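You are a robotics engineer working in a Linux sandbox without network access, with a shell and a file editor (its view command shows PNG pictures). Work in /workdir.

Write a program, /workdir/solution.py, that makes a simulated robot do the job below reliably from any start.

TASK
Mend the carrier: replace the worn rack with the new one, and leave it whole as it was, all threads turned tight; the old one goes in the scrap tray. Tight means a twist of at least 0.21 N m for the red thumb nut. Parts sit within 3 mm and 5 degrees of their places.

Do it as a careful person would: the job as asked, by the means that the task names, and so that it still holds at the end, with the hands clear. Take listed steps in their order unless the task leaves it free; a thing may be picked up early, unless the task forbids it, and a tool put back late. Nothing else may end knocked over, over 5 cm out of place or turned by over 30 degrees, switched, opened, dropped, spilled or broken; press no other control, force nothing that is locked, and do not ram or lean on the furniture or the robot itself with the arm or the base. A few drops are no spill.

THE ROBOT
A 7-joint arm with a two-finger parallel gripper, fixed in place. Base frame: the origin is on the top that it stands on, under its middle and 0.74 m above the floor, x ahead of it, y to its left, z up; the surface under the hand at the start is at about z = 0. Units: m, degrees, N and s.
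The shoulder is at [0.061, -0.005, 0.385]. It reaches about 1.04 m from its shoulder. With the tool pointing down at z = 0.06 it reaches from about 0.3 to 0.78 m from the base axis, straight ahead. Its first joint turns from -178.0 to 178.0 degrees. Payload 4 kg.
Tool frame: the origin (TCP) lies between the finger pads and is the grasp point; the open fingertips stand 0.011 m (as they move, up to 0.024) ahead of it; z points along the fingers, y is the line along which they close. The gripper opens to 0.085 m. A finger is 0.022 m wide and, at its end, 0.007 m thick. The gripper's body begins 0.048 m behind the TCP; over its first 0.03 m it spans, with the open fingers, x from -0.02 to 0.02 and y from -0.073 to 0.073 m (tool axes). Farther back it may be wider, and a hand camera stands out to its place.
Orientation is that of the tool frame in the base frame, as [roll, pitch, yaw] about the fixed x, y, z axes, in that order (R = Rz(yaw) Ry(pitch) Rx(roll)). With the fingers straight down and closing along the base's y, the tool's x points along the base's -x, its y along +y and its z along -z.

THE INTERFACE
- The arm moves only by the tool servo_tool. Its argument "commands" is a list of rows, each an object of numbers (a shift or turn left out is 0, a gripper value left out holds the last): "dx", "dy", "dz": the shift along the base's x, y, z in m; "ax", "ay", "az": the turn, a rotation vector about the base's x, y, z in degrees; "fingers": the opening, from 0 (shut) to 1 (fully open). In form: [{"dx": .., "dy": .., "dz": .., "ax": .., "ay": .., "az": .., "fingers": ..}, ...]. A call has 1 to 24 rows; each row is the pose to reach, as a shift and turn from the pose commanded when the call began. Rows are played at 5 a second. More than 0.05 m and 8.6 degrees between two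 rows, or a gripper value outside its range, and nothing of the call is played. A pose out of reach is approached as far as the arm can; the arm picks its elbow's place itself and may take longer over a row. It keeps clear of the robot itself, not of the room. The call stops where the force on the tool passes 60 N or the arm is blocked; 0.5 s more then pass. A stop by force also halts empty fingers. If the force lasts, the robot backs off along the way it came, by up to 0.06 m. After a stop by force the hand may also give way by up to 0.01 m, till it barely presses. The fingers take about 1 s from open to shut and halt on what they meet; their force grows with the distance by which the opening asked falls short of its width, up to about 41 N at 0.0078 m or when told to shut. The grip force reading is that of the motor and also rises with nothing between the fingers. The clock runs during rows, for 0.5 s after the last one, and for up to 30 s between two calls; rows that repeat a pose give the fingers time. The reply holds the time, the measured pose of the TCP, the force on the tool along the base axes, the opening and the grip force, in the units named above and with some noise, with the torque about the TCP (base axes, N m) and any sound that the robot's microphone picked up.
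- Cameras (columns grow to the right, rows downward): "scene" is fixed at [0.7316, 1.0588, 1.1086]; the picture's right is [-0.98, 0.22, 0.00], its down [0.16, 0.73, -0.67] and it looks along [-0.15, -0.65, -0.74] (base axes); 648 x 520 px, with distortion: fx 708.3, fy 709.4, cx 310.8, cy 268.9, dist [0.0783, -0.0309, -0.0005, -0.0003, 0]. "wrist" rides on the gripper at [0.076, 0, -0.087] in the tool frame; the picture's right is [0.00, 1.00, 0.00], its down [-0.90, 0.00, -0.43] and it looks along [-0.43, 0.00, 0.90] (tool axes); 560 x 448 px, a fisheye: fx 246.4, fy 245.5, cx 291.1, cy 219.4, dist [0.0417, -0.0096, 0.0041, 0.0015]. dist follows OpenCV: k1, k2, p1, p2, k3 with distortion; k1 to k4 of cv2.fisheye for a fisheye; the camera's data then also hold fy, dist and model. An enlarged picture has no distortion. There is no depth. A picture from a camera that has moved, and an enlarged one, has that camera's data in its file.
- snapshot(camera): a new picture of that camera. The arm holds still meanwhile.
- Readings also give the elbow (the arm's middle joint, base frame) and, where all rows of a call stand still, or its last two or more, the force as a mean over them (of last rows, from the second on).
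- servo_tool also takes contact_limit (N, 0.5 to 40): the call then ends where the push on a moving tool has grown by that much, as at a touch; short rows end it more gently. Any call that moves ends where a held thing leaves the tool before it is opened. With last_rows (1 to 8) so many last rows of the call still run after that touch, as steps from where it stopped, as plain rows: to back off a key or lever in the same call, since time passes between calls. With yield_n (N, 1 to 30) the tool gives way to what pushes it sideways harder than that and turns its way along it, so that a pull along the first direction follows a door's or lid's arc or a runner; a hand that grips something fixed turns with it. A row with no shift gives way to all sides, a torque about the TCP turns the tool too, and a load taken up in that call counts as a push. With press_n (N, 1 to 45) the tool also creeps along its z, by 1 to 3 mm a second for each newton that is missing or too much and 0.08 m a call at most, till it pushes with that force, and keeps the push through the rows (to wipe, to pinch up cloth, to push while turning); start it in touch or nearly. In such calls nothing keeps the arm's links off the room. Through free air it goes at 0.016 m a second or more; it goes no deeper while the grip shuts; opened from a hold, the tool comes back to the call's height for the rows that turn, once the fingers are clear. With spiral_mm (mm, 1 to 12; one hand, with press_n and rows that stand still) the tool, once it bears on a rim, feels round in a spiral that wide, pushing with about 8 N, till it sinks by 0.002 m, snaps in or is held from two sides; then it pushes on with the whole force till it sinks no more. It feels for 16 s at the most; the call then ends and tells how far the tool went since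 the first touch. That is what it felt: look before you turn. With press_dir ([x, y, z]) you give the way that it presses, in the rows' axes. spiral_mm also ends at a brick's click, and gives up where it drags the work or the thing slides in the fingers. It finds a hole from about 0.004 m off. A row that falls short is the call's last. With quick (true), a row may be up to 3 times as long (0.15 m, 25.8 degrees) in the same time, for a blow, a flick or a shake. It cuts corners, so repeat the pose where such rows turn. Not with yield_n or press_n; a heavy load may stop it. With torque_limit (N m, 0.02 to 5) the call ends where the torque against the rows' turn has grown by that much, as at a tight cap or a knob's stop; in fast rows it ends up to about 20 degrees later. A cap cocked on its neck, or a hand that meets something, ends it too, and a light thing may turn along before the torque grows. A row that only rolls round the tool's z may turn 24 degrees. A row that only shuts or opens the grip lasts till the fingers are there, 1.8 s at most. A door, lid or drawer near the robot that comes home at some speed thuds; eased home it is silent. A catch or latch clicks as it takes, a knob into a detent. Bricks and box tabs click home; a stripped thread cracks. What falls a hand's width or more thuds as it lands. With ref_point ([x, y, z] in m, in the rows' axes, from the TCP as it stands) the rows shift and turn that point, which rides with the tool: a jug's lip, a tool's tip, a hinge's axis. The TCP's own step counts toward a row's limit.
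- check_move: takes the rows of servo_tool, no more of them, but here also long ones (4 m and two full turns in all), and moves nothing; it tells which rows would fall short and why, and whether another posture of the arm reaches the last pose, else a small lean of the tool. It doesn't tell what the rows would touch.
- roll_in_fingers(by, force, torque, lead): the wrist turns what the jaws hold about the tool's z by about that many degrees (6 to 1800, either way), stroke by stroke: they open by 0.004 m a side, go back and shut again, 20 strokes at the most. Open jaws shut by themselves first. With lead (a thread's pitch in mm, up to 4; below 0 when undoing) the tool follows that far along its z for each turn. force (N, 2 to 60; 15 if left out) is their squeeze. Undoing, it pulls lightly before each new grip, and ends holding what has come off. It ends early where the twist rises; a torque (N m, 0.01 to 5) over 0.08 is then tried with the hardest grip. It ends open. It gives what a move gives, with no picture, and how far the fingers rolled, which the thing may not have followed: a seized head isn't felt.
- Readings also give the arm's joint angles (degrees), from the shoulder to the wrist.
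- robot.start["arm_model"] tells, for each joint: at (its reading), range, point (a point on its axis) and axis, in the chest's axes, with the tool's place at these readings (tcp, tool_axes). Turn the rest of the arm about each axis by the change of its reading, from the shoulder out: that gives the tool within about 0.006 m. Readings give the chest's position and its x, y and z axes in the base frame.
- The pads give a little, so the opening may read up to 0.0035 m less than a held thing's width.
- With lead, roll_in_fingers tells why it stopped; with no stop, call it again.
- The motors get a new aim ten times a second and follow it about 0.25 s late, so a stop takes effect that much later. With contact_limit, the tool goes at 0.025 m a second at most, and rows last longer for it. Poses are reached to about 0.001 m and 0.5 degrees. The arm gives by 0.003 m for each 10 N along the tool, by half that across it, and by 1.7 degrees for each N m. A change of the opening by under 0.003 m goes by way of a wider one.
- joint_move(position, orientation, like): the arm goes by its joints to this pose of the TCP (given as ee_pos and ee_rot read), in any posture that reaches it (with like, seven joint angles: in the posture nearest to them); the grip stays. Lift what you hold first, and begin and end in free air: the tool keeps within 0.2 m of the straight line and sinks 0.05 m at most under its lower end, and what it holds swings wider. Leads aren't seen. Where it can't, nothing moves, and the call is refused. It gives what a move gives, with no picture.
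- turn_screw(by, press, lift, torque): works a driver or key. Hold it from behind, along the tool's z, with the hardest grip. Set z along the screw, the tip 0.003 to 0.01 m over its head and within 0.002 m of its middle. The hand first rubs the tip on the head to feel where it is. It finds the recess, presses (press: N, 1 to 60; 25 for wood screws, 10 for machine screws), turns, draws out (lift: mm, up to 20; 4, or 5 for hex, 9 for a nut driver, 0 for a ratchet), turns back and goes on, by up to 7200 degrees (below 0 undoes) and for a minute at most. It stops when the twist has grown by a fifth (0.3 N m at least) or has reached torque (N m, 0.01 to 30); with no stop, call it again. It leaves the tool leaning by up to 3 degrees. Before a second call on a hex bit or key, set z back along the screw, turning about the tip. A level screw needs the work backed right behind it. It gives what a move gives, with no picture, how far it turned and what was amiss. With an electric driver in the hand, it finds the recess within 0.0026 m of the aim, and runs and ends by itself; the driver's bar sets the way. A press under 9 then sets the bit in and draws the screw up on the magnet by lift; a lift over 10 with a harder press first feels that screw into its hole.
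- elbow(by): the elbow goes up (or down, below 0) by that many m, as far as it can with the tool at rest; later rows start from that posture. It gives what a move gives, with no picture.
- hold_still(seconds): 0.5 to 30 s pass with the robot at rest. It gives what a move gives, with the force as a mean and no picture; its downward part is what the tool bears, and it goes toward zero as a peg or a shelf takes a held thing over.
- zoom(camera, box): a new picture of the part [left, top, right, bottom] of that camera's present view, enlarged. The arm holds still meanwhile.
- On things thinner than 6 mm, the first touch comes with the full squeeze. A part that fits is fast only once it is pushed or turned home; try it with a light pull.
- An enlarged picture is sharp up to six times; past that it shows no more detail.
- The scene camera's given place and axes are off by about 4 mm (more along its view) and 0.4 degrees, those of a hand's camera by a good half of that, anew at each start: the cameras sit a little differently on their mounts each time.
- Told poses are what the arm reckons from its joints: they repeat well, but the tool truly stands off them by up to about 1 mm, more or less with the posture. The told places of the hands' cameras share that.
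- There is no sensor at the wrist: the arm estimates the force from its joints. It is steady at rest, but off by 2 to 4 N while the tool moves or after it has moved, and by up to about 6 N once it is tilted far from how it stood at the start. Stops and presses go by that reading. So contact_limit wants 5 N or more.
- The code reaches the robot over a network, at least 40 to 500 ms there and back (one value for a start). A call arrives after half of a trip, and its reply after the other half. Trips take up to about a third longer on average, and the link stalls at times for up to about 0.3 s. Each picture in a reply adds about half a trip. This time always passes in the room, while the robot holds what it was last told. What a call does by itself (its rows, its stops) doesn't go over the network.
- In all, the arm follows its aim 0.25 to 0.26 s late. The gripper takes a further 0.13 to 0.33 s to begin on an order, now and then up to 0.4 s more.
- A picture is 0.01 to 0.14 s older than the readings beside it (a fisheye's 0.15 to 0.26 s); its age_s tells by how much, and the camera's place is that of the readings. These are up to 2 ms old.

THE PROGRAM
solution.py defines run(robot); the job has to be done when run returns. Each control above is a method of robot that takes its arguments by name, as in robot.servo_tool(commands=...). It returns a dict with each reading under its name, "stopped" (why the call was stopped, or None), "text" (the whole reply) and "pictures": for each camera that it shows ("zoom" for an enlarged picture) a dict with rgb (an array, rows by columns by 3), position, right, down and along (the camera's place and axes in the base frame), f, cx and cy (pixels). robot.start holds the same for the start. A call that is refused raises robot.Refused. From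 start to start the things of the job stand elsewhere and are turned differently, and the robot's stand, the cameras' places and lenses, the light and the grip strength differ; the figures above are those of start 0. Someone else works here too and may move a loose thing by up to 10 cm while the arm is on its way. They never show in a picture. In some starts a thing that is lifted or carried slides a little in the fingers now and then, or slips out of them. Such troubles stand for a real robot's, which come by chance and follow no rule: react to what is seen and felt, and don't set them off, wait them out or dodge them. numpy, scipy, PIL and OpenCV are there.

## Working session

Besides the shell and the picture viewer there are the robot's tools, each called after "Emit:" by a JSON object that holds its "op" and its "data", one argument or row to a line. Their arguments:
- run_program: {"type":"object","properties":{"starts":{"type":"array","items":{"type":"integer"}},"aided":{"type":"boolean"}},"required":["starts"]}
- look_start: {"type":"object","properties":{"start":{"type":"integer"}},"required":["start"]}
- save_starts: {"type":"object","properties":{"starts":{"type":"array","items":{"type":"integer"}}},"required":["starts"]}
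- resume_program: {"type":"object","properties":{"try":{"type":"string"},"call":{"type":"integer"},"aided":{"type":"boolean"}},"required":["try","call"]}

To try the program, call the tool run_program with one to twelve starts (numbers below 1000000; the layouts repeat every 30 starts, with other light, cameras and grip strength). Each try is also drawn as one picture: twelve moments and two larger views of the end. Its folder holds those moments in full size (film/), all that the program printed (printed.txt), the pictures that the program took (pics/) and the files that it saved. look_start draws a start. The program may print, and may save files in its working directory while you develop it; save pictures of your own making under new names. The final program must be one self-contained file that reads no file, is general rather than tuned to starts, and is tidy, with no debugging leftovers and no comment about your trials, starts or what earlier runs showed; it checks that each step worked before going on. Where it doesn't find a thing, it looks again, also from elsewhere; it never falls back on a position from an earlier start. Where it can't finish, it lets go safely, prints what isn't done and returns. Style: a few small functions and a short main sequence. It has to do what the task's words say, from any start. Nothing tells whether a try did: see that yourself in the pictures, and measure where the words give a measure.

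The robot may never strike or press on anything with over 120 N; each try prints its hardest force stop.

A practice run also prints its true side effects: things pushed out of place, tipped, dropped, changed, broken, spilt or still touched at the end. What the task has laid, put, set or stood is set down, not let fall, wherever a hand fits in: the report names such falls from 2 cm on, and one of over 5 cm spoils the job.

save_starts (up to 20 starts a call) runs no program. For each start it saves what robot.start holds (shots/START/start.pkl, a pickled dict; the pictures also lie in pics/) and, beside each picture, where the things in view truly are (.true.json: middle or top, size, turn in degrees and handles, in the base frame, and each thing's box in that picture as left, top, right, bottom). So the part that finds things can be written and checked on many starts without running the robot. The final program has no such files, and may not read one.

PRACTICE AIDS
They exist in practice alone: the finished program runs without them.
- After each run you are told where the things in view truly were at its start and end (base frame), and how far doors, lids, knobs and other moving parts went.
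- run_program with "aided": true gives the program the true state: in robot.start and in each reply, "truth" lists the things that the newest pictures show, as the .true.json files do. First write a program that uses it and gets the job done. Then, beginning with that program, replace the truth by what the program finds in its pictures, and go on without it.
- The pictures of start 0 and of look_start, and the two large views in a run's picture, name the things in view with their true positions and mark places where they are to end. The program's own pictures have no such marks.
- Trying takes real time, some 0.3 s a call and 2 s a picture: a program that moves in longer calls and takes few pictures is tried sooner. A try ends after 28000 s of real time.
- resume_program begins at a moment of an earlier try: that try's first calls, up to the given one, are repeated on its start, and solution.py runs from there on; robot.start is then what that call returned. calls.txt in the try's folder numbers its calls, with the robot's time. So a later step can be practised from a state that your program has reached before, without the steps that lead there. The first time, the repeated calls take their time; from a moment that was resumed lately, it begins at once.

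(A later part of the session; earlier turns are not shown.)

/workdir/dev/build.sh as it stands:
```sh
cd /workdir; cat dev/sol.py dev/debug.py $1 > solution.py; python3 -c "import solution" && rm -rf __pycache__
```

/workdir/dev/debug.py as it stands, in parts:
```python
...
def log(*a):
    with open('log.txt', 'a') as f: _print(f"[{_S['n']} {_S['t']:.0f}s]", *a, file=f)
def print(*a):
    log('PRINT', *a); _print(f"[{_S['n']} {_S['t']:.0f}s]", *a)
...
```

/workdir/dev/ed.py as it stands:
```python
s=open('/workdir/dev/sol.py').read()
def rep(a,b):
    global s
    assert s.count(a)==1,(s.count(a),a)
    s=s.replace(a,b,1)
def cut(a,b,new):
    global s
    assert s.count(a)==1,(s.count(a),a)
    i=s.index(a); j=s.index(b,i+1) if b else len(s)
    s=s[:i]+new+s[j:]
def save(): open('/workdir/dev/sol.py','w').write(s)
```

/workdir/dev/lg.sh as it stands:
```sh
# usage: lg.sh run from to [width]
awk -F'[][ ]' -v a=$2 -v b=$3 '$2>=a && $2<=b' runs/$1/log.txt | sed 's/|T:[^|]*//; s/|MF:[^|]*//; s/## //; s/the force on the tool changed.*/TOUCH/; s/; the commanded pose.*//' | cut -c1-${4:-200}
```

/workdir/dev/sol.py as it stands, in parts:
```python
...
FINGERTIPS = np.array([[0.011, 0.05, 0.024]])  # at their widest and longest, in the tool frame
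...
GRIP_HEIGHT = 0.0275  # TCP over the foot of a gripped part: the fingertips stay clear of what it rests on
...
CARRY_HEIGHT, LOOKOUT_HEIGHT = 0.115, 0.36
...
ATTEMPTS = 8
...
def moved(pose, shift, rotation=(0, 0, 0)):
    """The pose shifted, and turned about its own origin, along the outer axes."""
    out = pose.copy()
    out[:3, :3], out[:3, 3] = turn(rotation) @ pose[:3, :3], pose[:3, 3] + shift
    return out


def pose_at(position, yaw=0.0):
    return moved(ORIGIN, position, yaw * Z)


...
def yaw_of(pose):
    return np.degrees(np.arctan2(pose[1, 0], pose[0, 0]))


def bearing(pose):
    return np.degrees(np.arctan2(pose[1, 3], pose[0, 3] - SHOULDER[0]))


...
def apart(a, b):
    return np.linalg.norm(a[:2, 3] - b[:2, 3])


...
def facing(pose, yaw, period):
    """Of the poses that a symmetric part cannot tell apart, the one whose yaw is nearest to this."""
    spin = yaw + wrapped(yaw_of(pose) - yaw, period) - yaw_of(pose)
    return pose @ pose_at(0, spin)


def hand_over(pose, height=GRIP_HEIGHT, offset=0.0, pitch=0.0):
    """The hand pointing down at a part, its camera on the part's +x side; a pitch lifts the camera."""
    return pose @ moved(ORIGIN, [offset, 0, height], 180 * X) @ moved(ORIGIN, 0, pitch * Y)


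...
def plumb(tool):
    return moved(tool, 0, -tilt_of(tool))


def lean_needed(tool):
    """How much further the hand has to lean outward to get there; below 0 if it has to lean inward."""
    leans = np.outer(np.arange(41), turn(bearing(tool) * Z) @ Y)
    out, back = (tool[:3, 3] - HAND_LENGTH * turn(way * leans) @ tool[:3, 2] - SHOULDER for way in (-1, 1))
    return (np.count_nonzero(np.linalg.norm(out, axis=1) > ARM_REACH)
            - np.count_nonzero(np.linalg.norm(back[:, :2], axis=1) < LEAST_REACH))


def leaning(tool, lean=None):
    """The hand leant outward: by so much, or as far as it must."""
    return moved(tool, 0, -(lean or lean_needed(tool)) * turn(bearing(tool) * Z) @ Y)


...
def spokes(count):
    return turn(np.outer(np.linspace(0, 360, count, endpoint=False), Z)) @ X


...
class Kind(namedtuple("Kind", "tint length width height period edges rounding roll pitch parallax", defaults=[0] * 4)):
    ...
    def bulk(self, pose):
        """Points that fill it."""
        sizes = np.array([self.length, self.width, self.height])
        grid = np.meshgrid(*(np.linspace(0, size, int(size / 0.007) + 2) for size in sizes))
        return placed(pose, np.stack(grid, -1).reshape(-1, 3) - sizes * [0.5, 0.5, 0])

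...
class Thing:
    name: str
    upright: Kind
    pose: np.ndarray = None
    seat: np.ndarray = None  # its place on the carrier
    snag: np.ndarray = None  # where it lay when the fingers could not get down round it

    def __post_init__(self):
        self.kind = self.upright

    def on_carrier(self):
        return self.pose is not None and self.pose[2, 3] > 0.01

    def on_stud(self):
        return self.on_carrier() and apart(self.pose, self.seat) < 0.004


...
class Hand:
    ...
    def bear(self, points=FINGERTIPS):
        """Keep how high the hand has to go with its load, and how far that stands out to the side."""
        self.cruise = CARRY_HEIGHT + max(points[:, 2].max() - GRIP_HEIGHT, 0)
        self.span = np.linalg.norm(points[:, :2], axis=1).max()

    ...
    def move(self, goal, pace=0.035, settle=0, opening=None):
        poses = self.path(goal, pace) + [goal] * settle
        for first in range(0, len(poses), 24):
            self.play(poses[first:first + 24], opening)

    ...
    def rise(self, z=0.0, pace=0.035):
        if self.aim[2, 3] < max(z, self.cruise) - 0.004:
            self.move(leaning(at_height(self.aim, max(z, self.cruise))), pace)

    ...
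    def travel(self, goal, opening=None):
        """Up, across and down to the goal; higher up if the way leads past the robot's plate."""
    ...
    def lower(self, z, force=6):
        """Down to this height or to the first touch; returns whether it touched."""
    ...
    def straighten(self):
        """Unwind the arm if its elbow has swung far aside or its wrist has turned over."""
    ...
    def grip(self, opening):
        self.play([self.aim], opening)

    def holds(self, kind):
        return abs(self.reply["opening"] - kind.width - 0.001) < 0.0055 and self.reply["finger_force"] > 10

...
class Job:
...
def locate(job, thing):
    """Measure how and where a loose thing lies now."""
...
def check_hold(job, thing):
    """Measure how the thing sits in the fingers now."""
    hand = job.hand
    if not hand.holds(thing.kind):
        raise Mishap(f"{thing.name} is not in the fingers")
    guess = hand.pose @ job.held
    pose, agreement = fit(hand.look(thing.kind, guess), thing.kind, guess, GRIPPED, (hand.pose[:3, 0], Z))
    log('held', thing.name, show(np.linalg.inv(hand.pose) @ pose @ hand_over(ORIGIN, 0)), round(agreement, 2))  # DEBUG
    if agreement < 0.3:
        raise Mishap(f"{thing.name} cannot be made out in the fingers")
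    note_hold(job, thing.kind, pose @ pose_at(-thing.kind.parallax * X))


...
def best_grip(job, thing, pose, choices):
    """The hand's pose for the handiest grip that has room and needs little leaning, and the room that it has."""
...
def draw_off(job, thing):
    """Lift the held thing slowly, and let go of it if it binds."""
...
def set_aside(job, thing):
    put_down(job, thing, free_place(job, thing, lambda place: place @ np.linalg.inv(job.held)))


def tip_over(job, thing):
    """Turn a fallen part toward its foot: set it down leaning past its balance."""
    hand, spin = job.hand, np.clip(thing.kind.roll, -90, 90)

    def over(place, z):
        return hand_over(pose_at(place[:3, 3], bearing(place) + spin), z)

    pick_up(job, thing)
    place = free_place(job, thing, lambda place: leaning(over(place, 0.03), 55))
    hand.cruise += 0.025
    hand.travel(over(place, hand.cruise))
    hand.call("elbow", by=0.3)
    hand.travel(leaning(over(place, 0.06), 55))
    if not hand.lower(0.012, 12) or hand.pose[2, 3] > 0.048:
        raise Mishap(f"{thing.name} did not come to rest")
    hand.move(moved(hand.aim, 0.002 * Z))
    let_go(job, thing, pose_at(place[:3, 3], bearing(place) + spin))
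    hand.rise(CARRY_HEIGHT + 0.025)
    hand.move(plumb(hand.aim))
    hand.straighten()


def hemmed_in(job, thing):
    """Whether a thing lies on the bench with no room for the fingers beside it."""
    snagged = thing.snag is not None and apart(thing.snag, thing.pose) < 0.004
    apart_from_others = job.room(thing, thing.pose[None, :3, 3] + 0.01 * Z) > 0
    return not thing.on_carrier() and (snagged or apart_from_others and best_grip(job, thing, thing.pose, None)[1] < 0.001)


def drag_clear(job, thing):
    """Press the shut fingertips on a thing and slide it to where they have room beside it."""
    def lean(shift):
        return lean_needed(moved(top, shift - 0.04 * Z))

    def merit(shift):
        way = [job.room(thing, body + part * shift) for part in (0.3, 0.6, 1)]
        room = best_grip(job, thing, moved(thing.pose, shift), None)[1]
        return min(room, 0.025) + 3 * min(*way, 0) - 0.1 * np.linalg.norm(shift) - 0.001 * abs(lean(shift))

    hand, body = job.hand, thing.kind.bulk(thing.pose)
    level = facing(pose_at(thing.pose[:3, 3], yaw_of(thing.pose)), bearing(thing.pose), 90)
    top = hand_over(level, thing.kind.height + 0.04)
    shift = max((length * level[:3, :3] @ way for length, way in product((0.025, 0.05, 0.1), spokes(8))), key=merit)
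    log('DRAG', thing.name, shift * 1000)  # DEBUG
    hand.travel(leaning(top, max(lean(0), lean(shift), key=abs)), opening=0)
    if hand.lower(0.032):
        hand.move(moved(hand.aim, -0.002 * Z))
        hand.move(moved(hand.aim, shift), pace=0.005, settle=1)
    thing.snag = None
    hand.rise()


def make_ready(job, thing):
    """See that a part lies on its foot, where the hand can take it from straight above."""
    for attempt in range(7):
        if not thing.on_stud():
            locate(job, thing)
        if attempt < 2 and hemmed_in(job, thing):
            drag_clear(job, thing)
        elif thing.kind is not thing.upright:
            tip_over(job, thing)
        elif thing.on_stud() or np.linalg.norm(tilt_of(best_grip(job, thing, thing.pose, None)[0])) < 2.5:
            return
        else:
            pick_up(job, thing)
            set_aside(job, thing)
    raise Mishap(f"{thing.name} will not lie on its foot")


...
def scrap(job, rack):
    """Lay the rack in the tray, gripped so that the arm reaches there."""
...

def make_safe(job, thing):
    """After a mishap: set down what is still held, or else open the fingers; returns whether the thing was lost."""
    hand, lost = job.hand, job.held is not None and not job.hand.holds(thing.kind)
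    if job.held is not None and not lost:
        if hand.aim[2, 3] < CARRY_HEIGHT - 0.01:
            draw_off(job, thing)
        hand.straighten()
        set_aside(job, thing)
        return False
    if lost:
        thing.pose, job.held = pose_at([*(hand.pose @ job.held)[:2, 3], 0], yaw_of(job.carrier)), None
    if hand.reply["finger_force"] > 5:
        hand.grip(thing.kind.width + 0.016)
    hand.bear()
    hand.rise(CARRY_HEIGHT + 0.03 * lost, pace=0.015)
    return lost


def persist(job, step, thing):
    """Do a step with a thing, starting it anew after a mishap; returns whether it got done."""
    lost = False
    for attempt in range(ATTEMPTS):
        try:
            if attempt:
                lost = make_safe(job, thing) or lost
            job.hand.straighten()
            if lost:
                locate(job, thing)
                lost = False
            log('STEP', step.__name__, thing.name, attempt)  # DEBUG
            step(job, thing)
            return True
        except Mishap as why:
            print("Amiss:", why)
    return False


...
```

```bash
cd /workdir && sh dev/lg.sh 020_start11 141 162 190 | grep -v "spot\|arrive"; python3 - <<'E'
import cv2,glob,numpy as np
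fs=sorted(glob.glob('/workdir/runs/020_start11/pics/*.png'))
print(fs[-4:])
a=cv2.imread(sorted(glob.glob('/workdir/runs/020_start11/film/*.png'))[-1]); b=cv2.imread(fs[-1])
b=cv2.resize(b,None,fx=a.shape[0]/b.shape[0],fy=a.shape[0]/b.shape[0])
cv2.imwrite('/workdir/dev/v.png',np.hstack([a,b[:a.shape[0]]]))
E
```

```text
[141 392s] servo 1 pos:[0.3365,-0.0752,0.1548]|rot:[179.9,0.0,44.8]|F:[0.3,0.1,1.3]|op:0.0|ff:25.8|q:[-32.6,28.5,-22.4,134.5,29.9,21.4,29.3]
[141 392s] PRINT Amiss: injected drop
[142 395s] servo 1 pos:[0.3364,-0.0752,0.156]|rot:[179.9,0.0,44.8]|F:[-0.6,0.0,0.7]|op:0.0499|ff:0.0|q:[-32.8,28.3,-22.6,134.5,29.7,21.6,29.5]
[143 396s] servo 4 pos:[0.3371,-0.0751,0.2]|rot:[179.9,0.0,44.8]|F:[-1.4,1.2,0.4]|op:0.0851|ff:0.1|q:[-40.2,21.8,-31.1,131.5,21.8,31.3,36.8]
[144 396s] fit16 yellow 0 0 (308.1,-27.8,13.9|0.00,0.00,21.96) q=0.48 n=303 ERR [-10.9 -11.8   6.9] yaw -0.0 tilt 132
[144 396s] fit17 yellow 90 0 (330.7,-17.0,-20.3|0.00,0.00,21.67) q=0.30 n=275 ERR [ 11.7  -1.  -28.3] yaw -0.3 tilt 132
[144 396s] fit18 yellow -90 0 (320.7,-21.1,0.1|0.00,0.00,21.98) q=0.46 n=255 ERR [ 1.7 -5.1 -7.9] yaw -0.0 tilt 132
[144 396s] fit19 yellow 180 0 (323.3,-21.6,1.7|0.00,0.00,21.96) q=0.53 n=235 ERR [ 4.3 -5.6 -5.3] yaw -0.0 tilt 132
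[144 396s] fit20 yellow 0 0 (322.7,-24.2,14.2|-27.45,0.33,21.98) q=0.60 n=303 ERR [ 0.6 -0.5  5.1] yaw -0.0 tilt 132
[144 396s] fit21 yellow 90 0 (328.5,-19.1,34.6|1.88,-6.68,21.68) q=0.33 n=271 ERR [ 7.9 -4.4 26.5] yaw -0.3 tilt 132
[144 396s] fit22 yellow -90 0 (323.3,-25.7,12.4|-41.17,0.26,21.98) q=0.98 n=235 ERR [0.1 0.7 0.2] yaw -0.0 tilt 132
[145 402s] servo 5 pos:[0.3546,-0.0129,0.2002]|rot:[179.9,0.1,22.0]|F:[0.0,0.5,0.6]|op:0.0851|ff:0.0|q:[-21.8,21.4,-24.1,130.2,16.8,31.3,6.7]
[146 402s] fit23 yellow 0 0 (303.2,-20.0,-2.9|0.00,0.00,27.47) q=0.20 n=293 ERR [-15.8  -4.   -9.9] yaw 5.5 tilt 132
[146 402s] fit24 yellow 90 0 (317.0,-20.3,9.9|0.00,0.00,25.25) q=0.20 n=275 ERR [-2.  -4.3  1.9] yaw 3.2 tilt 132
[146 402s] fit25 yellow -90 0 (319.2,-12.0,0.3|0.00,0.00,27.16) q=0.25 n=275 ERR [ 0.2  4.  -7.7] yaw 5.2 tilt 132
[146 402s] fit26 yellow 180 0 (321.4,-16.1,10.0|0.00,0.00,25.74) q=0.23 n=234 ERR [ 2.4 -0.1  3. ] yaw 3.7 tilt 132
[146 402s] fit27 yellow 0 0 (323.9,-25.6,17.5|-38.57,1.85,21.86) q=0.53 n=303 ERR [1.2 1.  6.5] yaw -0.1 tilt 132
[146 402s] fit28 yellow 90 0 (323.0,-21.8,4.4|-2.43,2.90,21.96) q=0.39 n=275 ERR [ 4.5 -4.8 -3.7] yaw -0.0 tilt 132
[146 402s] fit29 yellow -90 0 (318.2,-7.7,26.5|25.10,-5.14,22.23) q=0.55 n=265 ERR [ 0.6  1.1 16.8] yaw 0.2 tilt 132
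[146 402s] fit30 yellow 180 0 (314.8,-2.5,13.4|48.20,-0.00,21.95) q=0.97 n=245 ERR [0.8 1.  0.4] yaw -0.1 tilt 132
[146 402s] located the worn rack 180 0 (314.8,-2.5,13.4|48.20,-0.00,21.95)
[146 402s] STEP scrap the worn rack 1
[147 409s] servo 7 pos:[0.303,-0.1477,0.1999]|rot:[179.9,0.1,44.9]|F:[-0.7,0.6,0.8]|op:0.0851|ff:0.0|q:[-57.2,21.8,-32.4,131.9,22.8,31.3,51.9]
[148 409s] fit31 red 0 0 (285.6,-179.0,-2.3|0.00,0.00,42.34) q=0.65 n=88 ERR [-1.4 -2.  -2.8] yaw 0.3 tilt 0
[148 409s] located the scrap tray 0 0 (285.6,-179.0,0.0|0.00,0.00,42.34)
[149 412s] servo 7 pos:[0.3458,0.0094,0.2003]|rot:[-180.0,-0.2,22.2]|F:[-0.3,-0.1,0.9]|op:0.0851|ff:0.1|q:[-18.7,20.6,-25.2,131.9,17.1,30.3,2.3]
[150 412s] fit32 yellow 0 0 (303.0,-20.9,2.0|0.00,0.00,27.16) q=0.21 n=292 ERR [-16.   -4.9  -5. ] yaw 5.2 tilt 132
[150 412s] fit33 yellow 90 0 (304.8,-20.4,-0.4|0.00,0.00,27.91) q=0.12 n=275 ERR [-14.2  -4.4  -8.4] yaw 5.9 tilt 132
[150 412s] fit34 yellow -90 0 (319.1,-11.6,18.4|0.00,0.00,25.54) q=0.25 n=275 ERR [ 0.1  4.4 10.4] yaw 3.5 tilt 132
[150 412s] fit35 yellow 180 0 (320.4,-15.1,9.3|0.00,0.00,26.13) q=0.19 n=234 ERR [1.4 0.9 2.3] yaw 4.1 tilt 132
[150 412s] fit36 yellow 0 0 (323.3,-21.9,23.6|-8.54,0.05,21.97) q=0.48 n=293 ERR [ 3.3 -3.4 16.4] yaw -0.0 tilt 132
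[150 412s] fit37 yellow 90 0 (327.5,-25.3,5.3|-11.32,-8.27,19.78) q=0.19 n=275 ERR [ 5.1 -7.  -3.2] yaw -2.2 tilt 132
[150 412s] fit38 yellow -90 0 (316.7,-5.7,25.8|25.69,-7.40,23.07) q=0.61 n=265 ERR [-1.2  2.7 16. ] yaw 1.1 tilt 132
[150 412s] fit39 yellow 180 0 (314.6,-2.6,13.4|48.08,0.07,21.96) q=0.93 n=255 ERR [0.6 1.  0.4] yaw -0.0 tilt 132
[150 412s] located the worn rack 180 0 (314.6,-2.6,13.4|48.08,0.07,21.96)
[150 412s] grip the worn rack (33.5,-0.0,41.0|180.00,0.00,0.00) -17.3
[151 419s] servo 7 pos:[0.3564,-0.0182,0.1151]|rot:[-132.0,-0.2,21.9]|F:[-1.0,0.4,0.9]|op:0.0484|ff:0.0|q:[-56.7,65.2,-39.5,104.9,5.3,56.0,42.1]
[152 420s] servo 3 pos:[0.3566,-0.0183,0.0858]|rot:[-131.8,0.0,21.9]|F:[-1.2,-0.3,1.9]|op:0.0484|ff:0.0|q:[-55.7,68.8,-37.6,103.7,6.6,53.9,43.0]
[153 423s] servo 8 pos:[0.3574,-0.0187,0.071]|rot:[-131.9,-0.1,21.9]|F:[-0.3,0.6,2.1]|op:0.048|ff:0.1|q:[-55.2,70.5,-36.8,102.9,7.1,53.0,43.5]|stopped in row 5:TOUCH
[153 423s] PRINT Amiss: the fingers met something on the way to the worn rack
[154 424s] servo 3 pos:[0.3573,-0.0182,0.1148]|rot:[-132.0,0.0,21.9]|F:[-0.6,0.2,0.8]|op:0.0484|ff:0.0|q:[-56.3,65.1,-39.1,104.7,4.9,56.1,42.3]
[154 424s] STEP scrap the worn rack 2
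[155 428s] servo 12 pos:[0.3103,-0.1565,0.1997]|rot:[-179.7,-0.1,42.4]|F:[-0.6,0.9,1.3]|op:0.0851|ff:0.0|q:[-61.6,24.4,-37.5,129.7,26.5,33.6,46.5]
[156 428s] fit40 red 0 0 (285.8,-178.7,-2.1|0.00,0.00,42.37) q=0.64 n=88 ERR [-1.2 -1.7 -2.6] yaw 0.4 tilt 0
[156 428s] located the scrap tray 0 0 (285.8,-178.7,0.0|0.00,0.00,42.37)
[157 431s] servo 7 pos:[0.3452,0.0099,0.1996]|rot:[179.9,0.2,22.1]|F:[0.8,1.4,1.5]|op:0.0851|ff:0.1|q:[-23.1,21.9,-31.4,131.6,22.1,31.6,-3.5]
[158 431s] fit41 yellow 0 0 (303.5,-20.5,2.3|0.00,0.00,27.14) q=0.21 n=292 ERR [-15.5  -4.5  -4.7] yaw 5.1 tilt 132
[158 431s] fit42 yellow 90 0 (287.9,-27.8,-18.7|0.00,0.00,28.23) q=0.18 n=275 ERR [-31.1 -11.8 -26.7] yaw 6.2 tilt 132
[158 431s] fit43 yellow -90 0 (319.6,-11.5,18.6|0.00,0.00,25.59) q=0.26 n=275 ERR [ 0.6  4.5 10.6] yaw 3.6 tilt 132
[158 431s] fit44 yellow 180 0 (320.8,-14.8,8.4|0.00,0.00,26.06) q=0.19 n=234 ERR [1.8 1.2 1.4] yaw 4.1 tilt 132
[158 431s] fit45 yellow 0 0 (323.7,-22.0,23.5|-9.25,0.41,21.89) q=0.48 n=292 ERR [ 3.7 -3.3 16.3] yaw -0.1 tilt 132
[158 431s] fit46 yellow 90 0 (328.1,-16.9,35.0|-9.32,-24.02,25.79) q=0.40 n=275 ERR [ 1.8 -1.4 25.4] yaw 3.8 tilt 132
[158 431s] fit47 yellow -90 0 (317.1,-5.6,25.3|25.26,-7.41,23.07) q=0.61 n=265 ERR [-0.9  2.9 15.6] yaw 1.1 tilt 132
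[158 431s] fit48 yellow 180 0 (314.9,-2.5,12.9|47.88,0.18,21.92) q=0.92 n=255 ERR [ 0.9  1.1 -0. ] yaw -0.1 tilt 132
[158 431s] located the worn rack 180 0 (314.9,-2.5,12.9|47.88,0.18,21.92)
[158 431s] grip the worn rack (33.5,0.0,41.0|180.00,0.00,0.00) -17.1
[159 438s] servo 7 pos:[0.3572,-0.0183,0.1151]|rot:[-132.0,0.0,22.1]|F:[-0.8,0.4,1.9]|op:0.0484|ff:0.1|q:[-58.2,66.7,-42.6,104.5,8.7,56.7,38.5]
[160 439s] servo 3 pos:[0.3572,-0.0181,0.0848]|rot:[-132.0,0.1,22.1]|F:[-0.8,-0.4,1.2]|op:0.0484|ff:0.1|q:[-57.1,70.2,-40.5,103.5,10.2,54.3,39.4]
[161 442s] servo 8 pos:[0.3575,-0.0182,0.0705]|rot:[-132.0,0.1,22.1]|F:[-1.4,1.0,3.2]|op:0.048|ff:0.1|q:[-57.0,72.2,-40.3,102.8,11.6,53.5,39.1]|stopped in row 5:TOUCH
[161 442s] PRINT Amiss: the fingers met something on the way to the worn rack
[162 443s] servo 3 pos:[0.3572,-0.0186,0.1148]|rot:[-132.1,0.1,22.0]|F:[-0.8,0.0,0.3]|op:0.0484|ff:0.1|q:[-58.3,66.8,-42.8,104.6,9.1,56.6,38.1]
[162 443s] STEP scrap the worn rack 3
['/workdir/runs/020_start11/pics/228_wrist.png', '/workdir/runs/020_start11/pics/230_wrist.png', '/workdir/runs/020_start11/pics/237_wrist.png', '/workdir/runs/020_start11/pics/239_wrist.png']
```

View /workdir/dev/v.png

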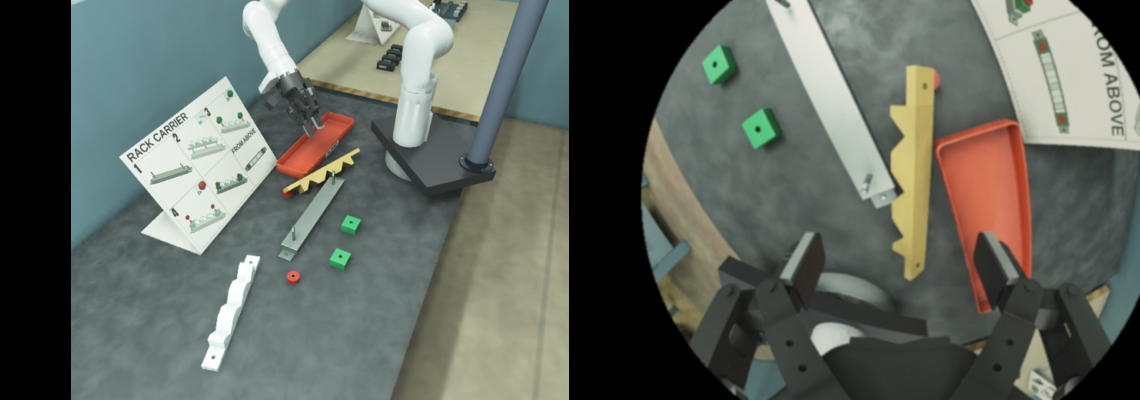

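```bash
cd /workdir && sh dev/lg.sh 020_start12 278 350 190 | grep -v "spot\|arrive" | awk '!/ fit[0-9]+ /{print;next} {split($0,a,"q="); if (substr(a[2],1,4)+0>0.72) print}' | sed 's/|q:[^|]*//'
```

```text
[278 673s] fit141 red 0 0 (313.0,108.2,58.7|-0.03,-0.31,45.01) q=0.88 n=120 ERR [-0.1  0.2 -0.3] yaw 0.0 tilt 0
[278 673s] nut height (313.0,108.2,58.7|-0.03,-0.31,45.01) expected (313.0,108.6,58.9|0.00,0.00,45.01) height 58.87
[279 676s] servo 1 pos:[0.3135,0.1081,0.0874]|rot:[179.9,0.1,23.0]|F:[2.6,-0.4,1.4]|op:0.0296|ff:37.7
[280 705s] roll_ 0 pos:[0.313,0.1076,0.0865]|rot:[-179.9,0.0,-55.4]|F:[-0.5,-0.5,-0.5]|op:0.0447|ff:0.1|fingers rolled:254.0|strokes:4|stopped:the twi
[281 707s] servo 1 pos:[0.313,0.1076,0.0865]|rot:[-179.9,0.0,-55.4]|F:[-0.3,0.1,-0.5]|op:0.042|ff:0.1
[282 709s] servo 6 pos:[0.3134,0.1074,0.0864]|rot:[-179.9,0.1,22.8]|F:[-0.7,1.1,-0.7]|op:0.042|ff:0.0
[283 709s] fit142 red 0 0 (312.8,108.3,57.7|-0.00,-0.28,45.01) q=0.88 n=120 ERR [-0.2  0.3 -0.3] yaw 0.0 tilt 0
[283 709s] nut height (312.8,108.3,57.7|-0.00,-0.28,45.01) expected (313.0,108.6,58.0|0.00,0.00,45.01) height 58.03
[284 711s] servo 1 pos:[0.3126,0.1075,0.116]|rot:[-180.0,-0.1,22.8]|F:[0.7,1.4,-0.4]|op:0.042|ff:0.1
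[284 711s] STEP screw_on the far nut 0
[285 716s] servo 19 pos:[0.7584,0.5013,0.1153]|rot:[161.5,-19.9,80.2]|F:[1.0,0.2,0.2]|op:0.0853|ff:0.1
[289 716s] fit162 red 0 90 (758.5,501.7,0.1|0.00,0.00,77.05) q=0.78 n=94 ERR [-0.5  0.7  1.1] yaw 90.1 tilt 90
[290 716s] located the far nut 0 90 (758.5,501.7,0.0|0.00,0.00,77.05)
[290 716s] grip the far nut (-6.3,5.6,39.4|160.64,-20.63,3.56) 219.2
[291 729s] servo 1 pos:[0.7518,0.4966,0.115]|rot:[160.7,-20.5,80.4]|F:[1.2,0.7,1.0]|op:0.0444|ff:0.0
[292 731s] servo 3 pos:[0.7519,0.4971,0.0845]|rot:[160.7,-20.6,80.5]|F:[2.3,1.0,0.7]|op:0.0444|ff:0.0
[293 733s] servo 8 pos:[0.7516,0.4968,0.0389]|rot:[160.7,-20.5,80.4]|F:[1.0,0.8,0.8]|op:0.0444|ff:0.0
[294 735s] servo 1 pos:[0.7516,0.4968,0.0393]|rot:[160.7,-20.5,80.4]|F:[1.8,0.5,-0.5]|op:0.0444|ff:0.1
[295 737s] servo 1 pos:[0.7522,0.4971,0.0429]|rot:[160.6,-20.6,80.5]|F:[1.6,-1.1,3.3]|op:0.0229|ff:37.5
[296 739s] servo 1 pos:[0.7525,0.4971,0.0427]|rot:[160.7,-20.5,80.4]|F:[1.8,1.2,1.2]|op:0.0444|ff:0.0
[296 739s] PRINT Amiss: the fingers missed the far nut
[297 741s] servo 6 pos:[0.7516,0.4965,0.1146]|rot:[160.7,-20.5,80.4]|F:[2.9,1.4,1.1]|op:0.0444|ff:0.1
[297 741s] STEP screw_on the far nut 1
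[298 743s] servo 3 pos:[0.7581,0.5021,0.1151]|rot:[161.6,-19.9,80.0]|F:[2.9,0.3,0.5]|op:0.0847|ff:0.1
[302 743s] fit200 red 0 90 (763.2,501.8,0.0|0.00,0.00,80.11) q=0.83 n=94 ERR [-0.8  0.8  1. ] yaw 90.1 tilt 90
[302 743s] located the far nut 0 90 (763.2,501.8,0.0|0.00,0.00,80.11)
[302 743s] grip the far nut (-6.2,6.1,40.2|158.73,-20.19,3.83) 219.1
[303 753s] servo 1 pos:[0.7558,0.4961,0.1152]|rot:[158.8,-20.4,83.7]|F:[3.2,1.5,1.8]|op:0.0441|ff:0.1
[304 756s] servo 3 pos:[0.7561,0.4967,0.0845]|rot:[158.8,-20.4,83.7]|F:[1.1,0.4,1.7]|op:0.0441|ff:0.0
[305 759s] servo 8 pos:[0.7557,0.4967,0.0405]|rot:[158.8,-20.4,83.7]|F:[1.0,-0.3,0.3]|op:0.0441|ff:0.0
[306 760s] servo 1 pos:[0.7557,0.4966,0.0402]|rot:[158.8,-20.4,83.7]|F:[1.4,-0.2,1.5]|op:0.0441|ff:0.1
[307 762s] servo 1 pos:[0.7558,0.4968,0.0423]|rot:[158.7,-20.4,83.7]|F:[0.5,-0.9,3.2]|op:0.0223|ff:37.7
[308 764s] servo 1 pos:[0.7559,0.4966,0.0404]|rot:[158.7,-20.4,83.7]|F:[1.5,-0.2,0.8]|op:0.0441|ff:0.1
[308 764s] PRINT Amiss: the fingers missed the far nut
[309 766s] servo 5 pos:[0.7555,0.496,0.1149]|rot:[158.8,-20.4,83.7]|F:[1.5,0.7,1.0]|op:0.0441|ff:0.0
[309 766s] STEP screw_on the far nut 2
[310 768s] servo 3 pos:[0.7634,0.5019,0.1151]|rot:[159.4,-19.6,83.5]|F:[2.3,-0.6,-0.7]|op:0.0853|ff:0.1
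[314 768s] fit237 red 0 90 (766.7,502.2,0.2|0.00,0.00,82.71) q=0.82 n=94 ERR [-0.3  0.2  1.2] yaw 89.7 tilt 90
[315 768s] located the far nut 0 90 (766.7,502.2,0.0|0.00,0.00,82.71)
[315 768s] grip the far nut (-6.1,6.6,40.9|157.00,-19.81,4.07) 218.5
[316 781s] servo 1 pos:[0.7592,0.4965,0.1152]|rot:[157.1,-20.0,86.7]|F:[2.5,0.5,1.0]|op:0.0435|ff:0.1
[317 782s] servo 3 pos:[0.7598,0.4973,0.0868]|rot:[157.1,-20.0,86.7]|F:[2.3,1.8,1.5]|op:0.0435|ff:0.1
[318 785s] servo 8 pos:[0.7589,0.4966,0.0406]|rot:[157.2,-19.9,86.7]|F:[3.0,-0.5,1.1]|op:0.0435|ff:0.0
[319 786s] servo 1 pos:[0.7592,0.4965,0.0411]|rot:[157.1,-20.0,86.7]|F:[1.5,-0.1,1.1]|op:0.0435|ff:0.0
[320 788s] servo 1 pos:[0.7565,0.4947,0.0353]|rot:[157.5,-19.8,86.6]|F:[1.1,0.1,-0.6]|op:0.0|ff:21.7|stopped in row 1:the held thing left the tool
[320 788s] PRINT Amiss: stopped in row 1: the held thing left the tool
[321 790s] servo 1 pos:[0.7571,0.495,0.0366]|rot:[157.4,-19.8,86.6]|F:[2.2,0.1,1.1]|op:0.0461|ff:0.0
[322 793s] servo 6 pos:[0.7574,0.4948,0.1165]|rot:[157.5,-19.8,86.6]|F:[0.4,0.4,-0.1]|op:0.0461|ff:0.1
[322 793s] STEP screw_on the far nut 3
[323 797s] servo 17 pos:[0.7671,0.5029,0.1169]|rot:[-160.1,-20.4,-10.9]|F:[3.0,0.7,1.2]|op:0.0853|ff:0.0
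[324 799s] servo 3 pos:[0.7669,0.5017,0.1144]|rot:[-160.0,-19.9,-10.9]|F:[0.2,-0.4,0.2]|op:0.0853|ff:0.0
[329 799s] located the far nut 0 90 (796.2,502.4,0.0|0.00,0.00,76.52)
[329 799s] grip the far nut (-7.6,6.9,41.3|154.80,-25.14,5.71) 220.7
[330 813s] servo 14 pos:[0.7888,0.496,0.1146]|rot:[154.9,-25.1,82.1]|F:[0.9,0.1,-0.7]|op:0.0441|ff:0.0
[331 815s] servo 3 pos:[0.7879,0.4963,0.0858]|rot:[154.7,-24.8,82.1]|F:[2.4,-0.8,2.0]|op:0.0441|ff:0.1
[332 818s] servo 8 pos:[0.7881,0.4967,0.0408]|rot:[154.8,-24.8,82.0]|F:[2.0,-0.2,1.1]|op:0.0441|ff:0.1
[333 819s] servo 1 pos:[0.7881,0.4965,0.0409]|rot:[154.8,-24.8,82.0]|F:[2.3,0.0,1.7]|op:0.0441|ff:0.1
[334 821s] servo 1 pos:[0.7911,0.496,0.0474]|rot:[154.3,-25.0,82.1]|F:[0.0,-2.1,6.8]|op:0.0|ff:27.9
[335 823s] servo 1 pos:[0.7903,0.4955,0.0468]|rot:[154.3,-25.0,82.1]|F:[0.9,-0.5,1.8]|op:0.0441|ff:0.1
[335 823s] PRINT Amiss: the fingers missed the far nut
[336 825s] servo 5 pos:[0.7882,0.4961,0.1138]|rot:[154.9,-25.1,81.8]|F:[2.4,-1.2,0.8]|op:0.0441|ff:0.0
[336 825s] STEP screw_on the far nut 4
[337 827s] servo 3 pos:[0.797,0.502,0.1144]|rot:[155.6,-24.2,81.9]|F:[3.4,1.1,2.2]|op:0.0847|ff:0.1
[341 827s] fit313 red 0 90 (809.5,504.5,0.3|0.00,0.00,99.16) q=0.81 n=94 ERR [-0.5  0.5  1.3] yaw 90.2 tilt 90
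[341 827s] fit314 red 0 90 (809.5,504.5,0.3|0.00,0.00,99.24) q=0.82 n=94 ERR [-0.5  0.5  1.3] yaw 90.2 tilt 90
[342 827s] located the far nut 0 90 (809.5,504.5,0.0|0.00,0.00,99.24)
[342 827s] grip the far nut (-4.6,10.1,44.8|144.63,-14.91,4.78) 222.3
[343 840s] servo 5 pos:[0.8008,0.498,0.1153]|rot:[144.5,-14.6,103.7]|F:[1.7,-1.4,0.6]|op:0.0447|ff:0.1
[344 841s] servo 3 pos:[0.8007,0.4982,0.0893]|rot:[144.5,-14.6,103.6]|F:[2.4,1.4,1.2]|op:0.0447|ff:0.0
[345 844s] servo 8 pos:[0.8003,0.4984,0.0443]|rot:[144.6,-14.6,103.6]|F:[1.4,0.5,1.9]|op:0.0447|ff:0.0
[346 845s] servo 1 pos:[0.8004,0.4982,0.0444]|rot:[144.6,-14.6,103.6]|F:[1.7,-1.0,2.1]|op:0.0447|ff:0.0
[347 847s] servo 1 pos:[0.8003,0.4982,0.0442]|rot:[144.6,-14.6,103.6]|F:[1.0,-1.3,1.0]|op:0.0|ff:31.4
[348 849s] servo 1 pos:[0.8003,0.4981,0.0443]|rot:[144.6,-14.6,103.6]|F:[1.1,0.0,1.1]|op:0.0444|ff:0.1
[348 849s] PRINT Amiss: the fingers missed the far nut
[349 851s] servo 5 pos:[0.8012,0.4981,0.1154]|rot:[144.6,-14.6,103.6]|F:[2.3,0.3,0.7]|op:0.0444|ff:0.0
[349 851s] STEP screw_on the far nut 5
```

```bash
cd /workdir && python3 - <<'E'
exec(open('dev/ed.py').read())
rep('''    hand.travel(over(place, hand.cruise))
''','''    hand.travel(leaning(over(place, hand.cruise)))
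''')
rep('''    hand.move(plumb(hand.aim))
''','''    hand.move(leaning(plumb(hand.aim)))
''')
rep('''        elif thing.kind is not thing.upright:
''','''        elif thing.kind is not thing.upright and thing is not job.worn:
''')
rep('''    """See that a part lies on its foot, where the hand can take it from straight above."""''',
    '''    """See that a part lies where the hand can take it from straight above, and on its foot unless it is scrap."""''')
rep('''    snag: np.ndarray = None  # where it lay when the fingers could not get down round it
''','''    snag: np.ndarray = None  # where it lay when the fingers could not get hold of it
''')
rep('''    if not hand.holds(thing.kind):
        hand.grip(opening)
''','''    if not hand.holds(thing.kind):
        thing.snag = thing.pose
        hand.grip(opening)
''')
cut('def hemmed_in(','def make_ready(','''def hemmed_in(job, thing):
    """Whether the fingers have failed on a loose thing where it lies, or have no room beside it on the bench."""
    if thing.snag is not None and apart(thing.snag, thing.pose) < 0.008:
        return not thing.on_stud()
    on_bench = not thing.on_carrier() and job.room(thing, thing.pose[None, :3, 3] + 0.01 * Z) > 0
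    return on_bench and best_grip(job, thing, thing.pose, None)[1] < 0.001


def drag_clear(job, thing):
    """Press the shut fingertips on a thing and slide it to where they have room beside it."""
    def lean(shift):
        return lean_needed(moved(top, shift))

    def merit(shift):
        way = [job.room(thing, body + part * shift) for part in (0.3, 0.6, 1)]
        room = best_grip(job, thing, moved(thing.pose, shift), None)[1]
        return min(room, 0.025) + 3 * min(*way, 0) - 0.1 * np.linalg.norm(shift) - 0.001 * abs(lean(shift))

    hand, body = job.hand, thing.kind.bulk(thing.pose)
    level = facing(pose_at(body.mean(0), yaw_of(thing.pose)), bearing(thing.pose), 90)
    top = hand_over(level, thing.kind.height / 2 + 0.02)
    shift = max((length * level[:3, :3] @ way for length, way in product((0.025, 0.05, 0.1), spokes(8))), key=merit)
    log('DRAG', thing.name, shift * 1000)  # DEBUG
    hand.travel(leaning(top, max(lean(0), lean(shift), key=abs)) @ pose_at(-FINGERTIPS[0, 2] * Z), opening=0)
    if hand.lower(0.032):
        hand.move(moved(hand.aim, -0.002 * Z))
        hand.move(moved(hand.aim, shift), pace=0.005, settle=1)
    thing.snag = None
    hand.rise()


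''')
cut('def make_safe(','def persist(','''def make_safe(job, thing):
    """After a mishap: set down what is still held and open the fingers; returns whether the thing went astray."""
    hand = job.hand
    if job.held is not None and hand.holds(thing.kind):
        try:
            if hand.aim[2, 3] < CARRY_HEIGHT - 0.01:
                draw_off(job, thing)
            hand.straighten()
            set_aside(job, thing)
        except Mishap as why:
            print("Amiss:", why)
    astray = job.held is not None
    if astray:
        if hand.holds(thing.kind):
            hand.lower(GRIP_HEIGHT)
        thing.pose, job.held = pose_at([*(hand.pose @ job.held)[:2, 3], 0], yaw_of(job.carrier)), None
    if hand.reply["finger_force"] > 5:
        hand.grip(thing.kind.width + 0.016)
    hand.bear()
    hand.rise(CARRY_HEIGHT + 0.03 * astray, pace=0.015)
    return astray


''')
rep('''    lost = False
    for attempt in range(ATTEMPTS):
        try:
            if attempt:
                lost = make_safe(job, thing) or lost
            job.hand.straighten()
            if lost:
                locate(job, thing)
                lost = False
''','''    astray = False
    for attempt in range(ATTEMPTS):
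        try:
            if attempt:
                astray = make_safe(job, thing) or astray
            job.hand.straighten()
            if astray:
                locate(job, thing)
                astray = False
''')
save()
E
sed -n '/^def lower_onto_stud/,/^def make_safe/p' dev/sol.py | grep -v DEBUG | head -150
```

```text
def lower_onto_stud(job, thing, seat):
    """Line the held part up over its seat and lower it, trying a little to each side if it catches."""
    hand = job.hand
    for x, y, spin in NUDGES:
        aim = seat @ pose_at([x, y, 0], spin)
        hand.travel(at_height(aim, STUD_TOP + 0.017) @ np.linalg.inv(job.held))
        check_hold(job, thing)
        hand.hone(at_height(aim, STUD_TOP + 0.004) @ np.linalg.inv(job.held))
        bottom = (aim @ np.linalg.inv(job.held))[2, 3]
        touched = hand.lower(bottom - 0.005, 8)
        if touched and abs(hand.pose[2, 3] - bottom) < 0.0025:
            return
        draw_off(job, thing)
    raise Mishap(f"{thing.name} does not go down onto its seat")


# ---------------------------------------------------------------- screwing

def stroke(hand, nut, way):
    """Take a new grip on a nut on its stud, and turn it: way is 1 to undo and -1 to do up."""
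    hand.grip(NUT.width + 0.012)
    start = hand_over(pose_at(nut.pose[:3, 3], bearing(hand.aim) - way * STROKE / 2))
    hand.play(hand.roll(-way * STROKE / 2) + [start] * 2, opening=0, row=-1)
    if not hand.holds(NUT):
        raise Mishap(f"the fingers missed {nut.name}")
    hand.play(hand.roll(way * STROKE / 2))
    nut.pose = at_height(nut.seat, min(nut.pose[2, 3] + way * PITCH * STROKE / 360, THREAD_END))


def comes_free(hand):
    """Whether the gripped nut follows a light pull."""
    before, height = hand.aim, hand.pose[2, 3]
    hand.move(at_height(before, height + 0.003), settle=2)
    if hand.pose[2, 3] > height + 0.0018 and hand.holds(NUT):
        return True
    hand.move(before)
    return False


def unscrew(job, nut):
    """Undo a nut and lift it off."""
    hand = job.hand
    nut.pose = at_height(nut.seat, nut.pose[2, 3])
    close_on(job, nut, [hand_over(ORIGIN)])
    for _ in range(14):
        stroke(hand, nut, 1)
        if nut.pose[2, 3] > THREAD_END - 0.0005 and comes_free(hand):
            job.held = hand_over(ORIGIN)
            return hand.rise(pace=0.01)
    raise Mishap(f"{nut.name} does not come off")


def sight_height(hand, nut):
    """Let go of a nut on its stud and measure how high it stands."""
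    hand.grip(NUT.width + 0.012)
    poses = hand.roll(0)
    hand.play(poses + poses[-1:] * 2)
    seen = sight_nut(hand, nut.pose)
    ray = placed(seen, NUT.height * Z) - placed(hand.pose, hand.lens["position"])
    height = seen[2, 3] + ray[2] * ((nut.seat - seen)[:2, 3] @ ray[:2]) / (ray[:2] @ ray[:2])
    return height


def run_down(job, nut):
    """Start the held nut on the end of its stud and turn it down till it is nearly home."""
    hand = job.hand
    nut.pose, job.held = at_height(nut.seat, THREAD_END - PITCH * STROKE / 360), None
    hand.bear()
    hand.move(at_height(hand.aim, hand.pose[2, 3] - 0.001))
    hand.play(hand.roll(STROKE / 2))
    hand.play(hand.roll(-STROKE / 2))
    while nut.pose[2, 3] > NUT_SEAT + 0.0015:
        stroke(hand, nut, -1)
    if sight_height(hand, nut) > nut.pose[2, 3] + 0.003:
        nut.pose = at_height(nut.seat, THREAD_END)
        raise Mishap(f"{nut.name} has not taken the thread")


def tighten(hand, nut):
    for _ in range(3):
        hand.grip(0)
        hand.call("roll_in_fingers", by=720, lead=1000 * PITCH, torque=TIGHT)
        if "rose to the torque" in hand.reply["text"]:
            nut.pose = nut.seat
            if sight_height(hand, nut) > NUT_SEAT + 0.002:
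                raise Mishap(f"{nut.name} has jammed short of its seat")
            return hand.rise()
    raise Mishap(f"{nut.name} does not get tight")


# ---------------------------------------------------------------- the steps

def take_off(job, part):
    if part.on_carrier():
        take(job, part)
        set_aside(job, part)


def scrap(job, rack):
    """Lay the rack in the tray, gripped so that the arm reaches there."""
    locate(job, job.tray)
    side = -1 if radius(job.tray.pose) > 0.5 else 1
    place = at_height(facing(job.tray.pose, yaw_of(job.carrier), 180), TRAY_FLOOR) @ pose_at(0.012 * side * X)
    lean = 1.3 * lean_needed(hand_over(place, offset=side * TOOTH_X))
    take(job, rack, hand_over(ORIGIN, offset=side * TOOTH_X, pitch=lean))
    put_down(job, rack, place)
    locate(job, job.tray)
    locate(job, rack)
    extent = np.abs(rack.kind.bulk(np.linalg.inv(job.tray.pose) @ rack.pose)).max(0)
    if np.any(extent > [TRAY.length / 2, TRAY.width / 2, TRAY.height + 0.015]):
        raise Mishap(f"{rack.name} is not in the tray")


def put_on(job, part):
    take(job, part)
    lower_onto_stud(job, part, part.seat)
    let_go(job, part, part.seat)


def screw_on(job, nut):
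    take(job, nut)
    lower_onto_stud(job, nut, at_height(nut.seat, THREAD_END))
    run_down(job, nut)
    tighten(job.hand, nut)


def make_safe(job, thing):
```

```bash
cd /workdir && cp dev/sol.py dev/sol_v6.py && sh dev/build.sh
```

```text
(no output)
```

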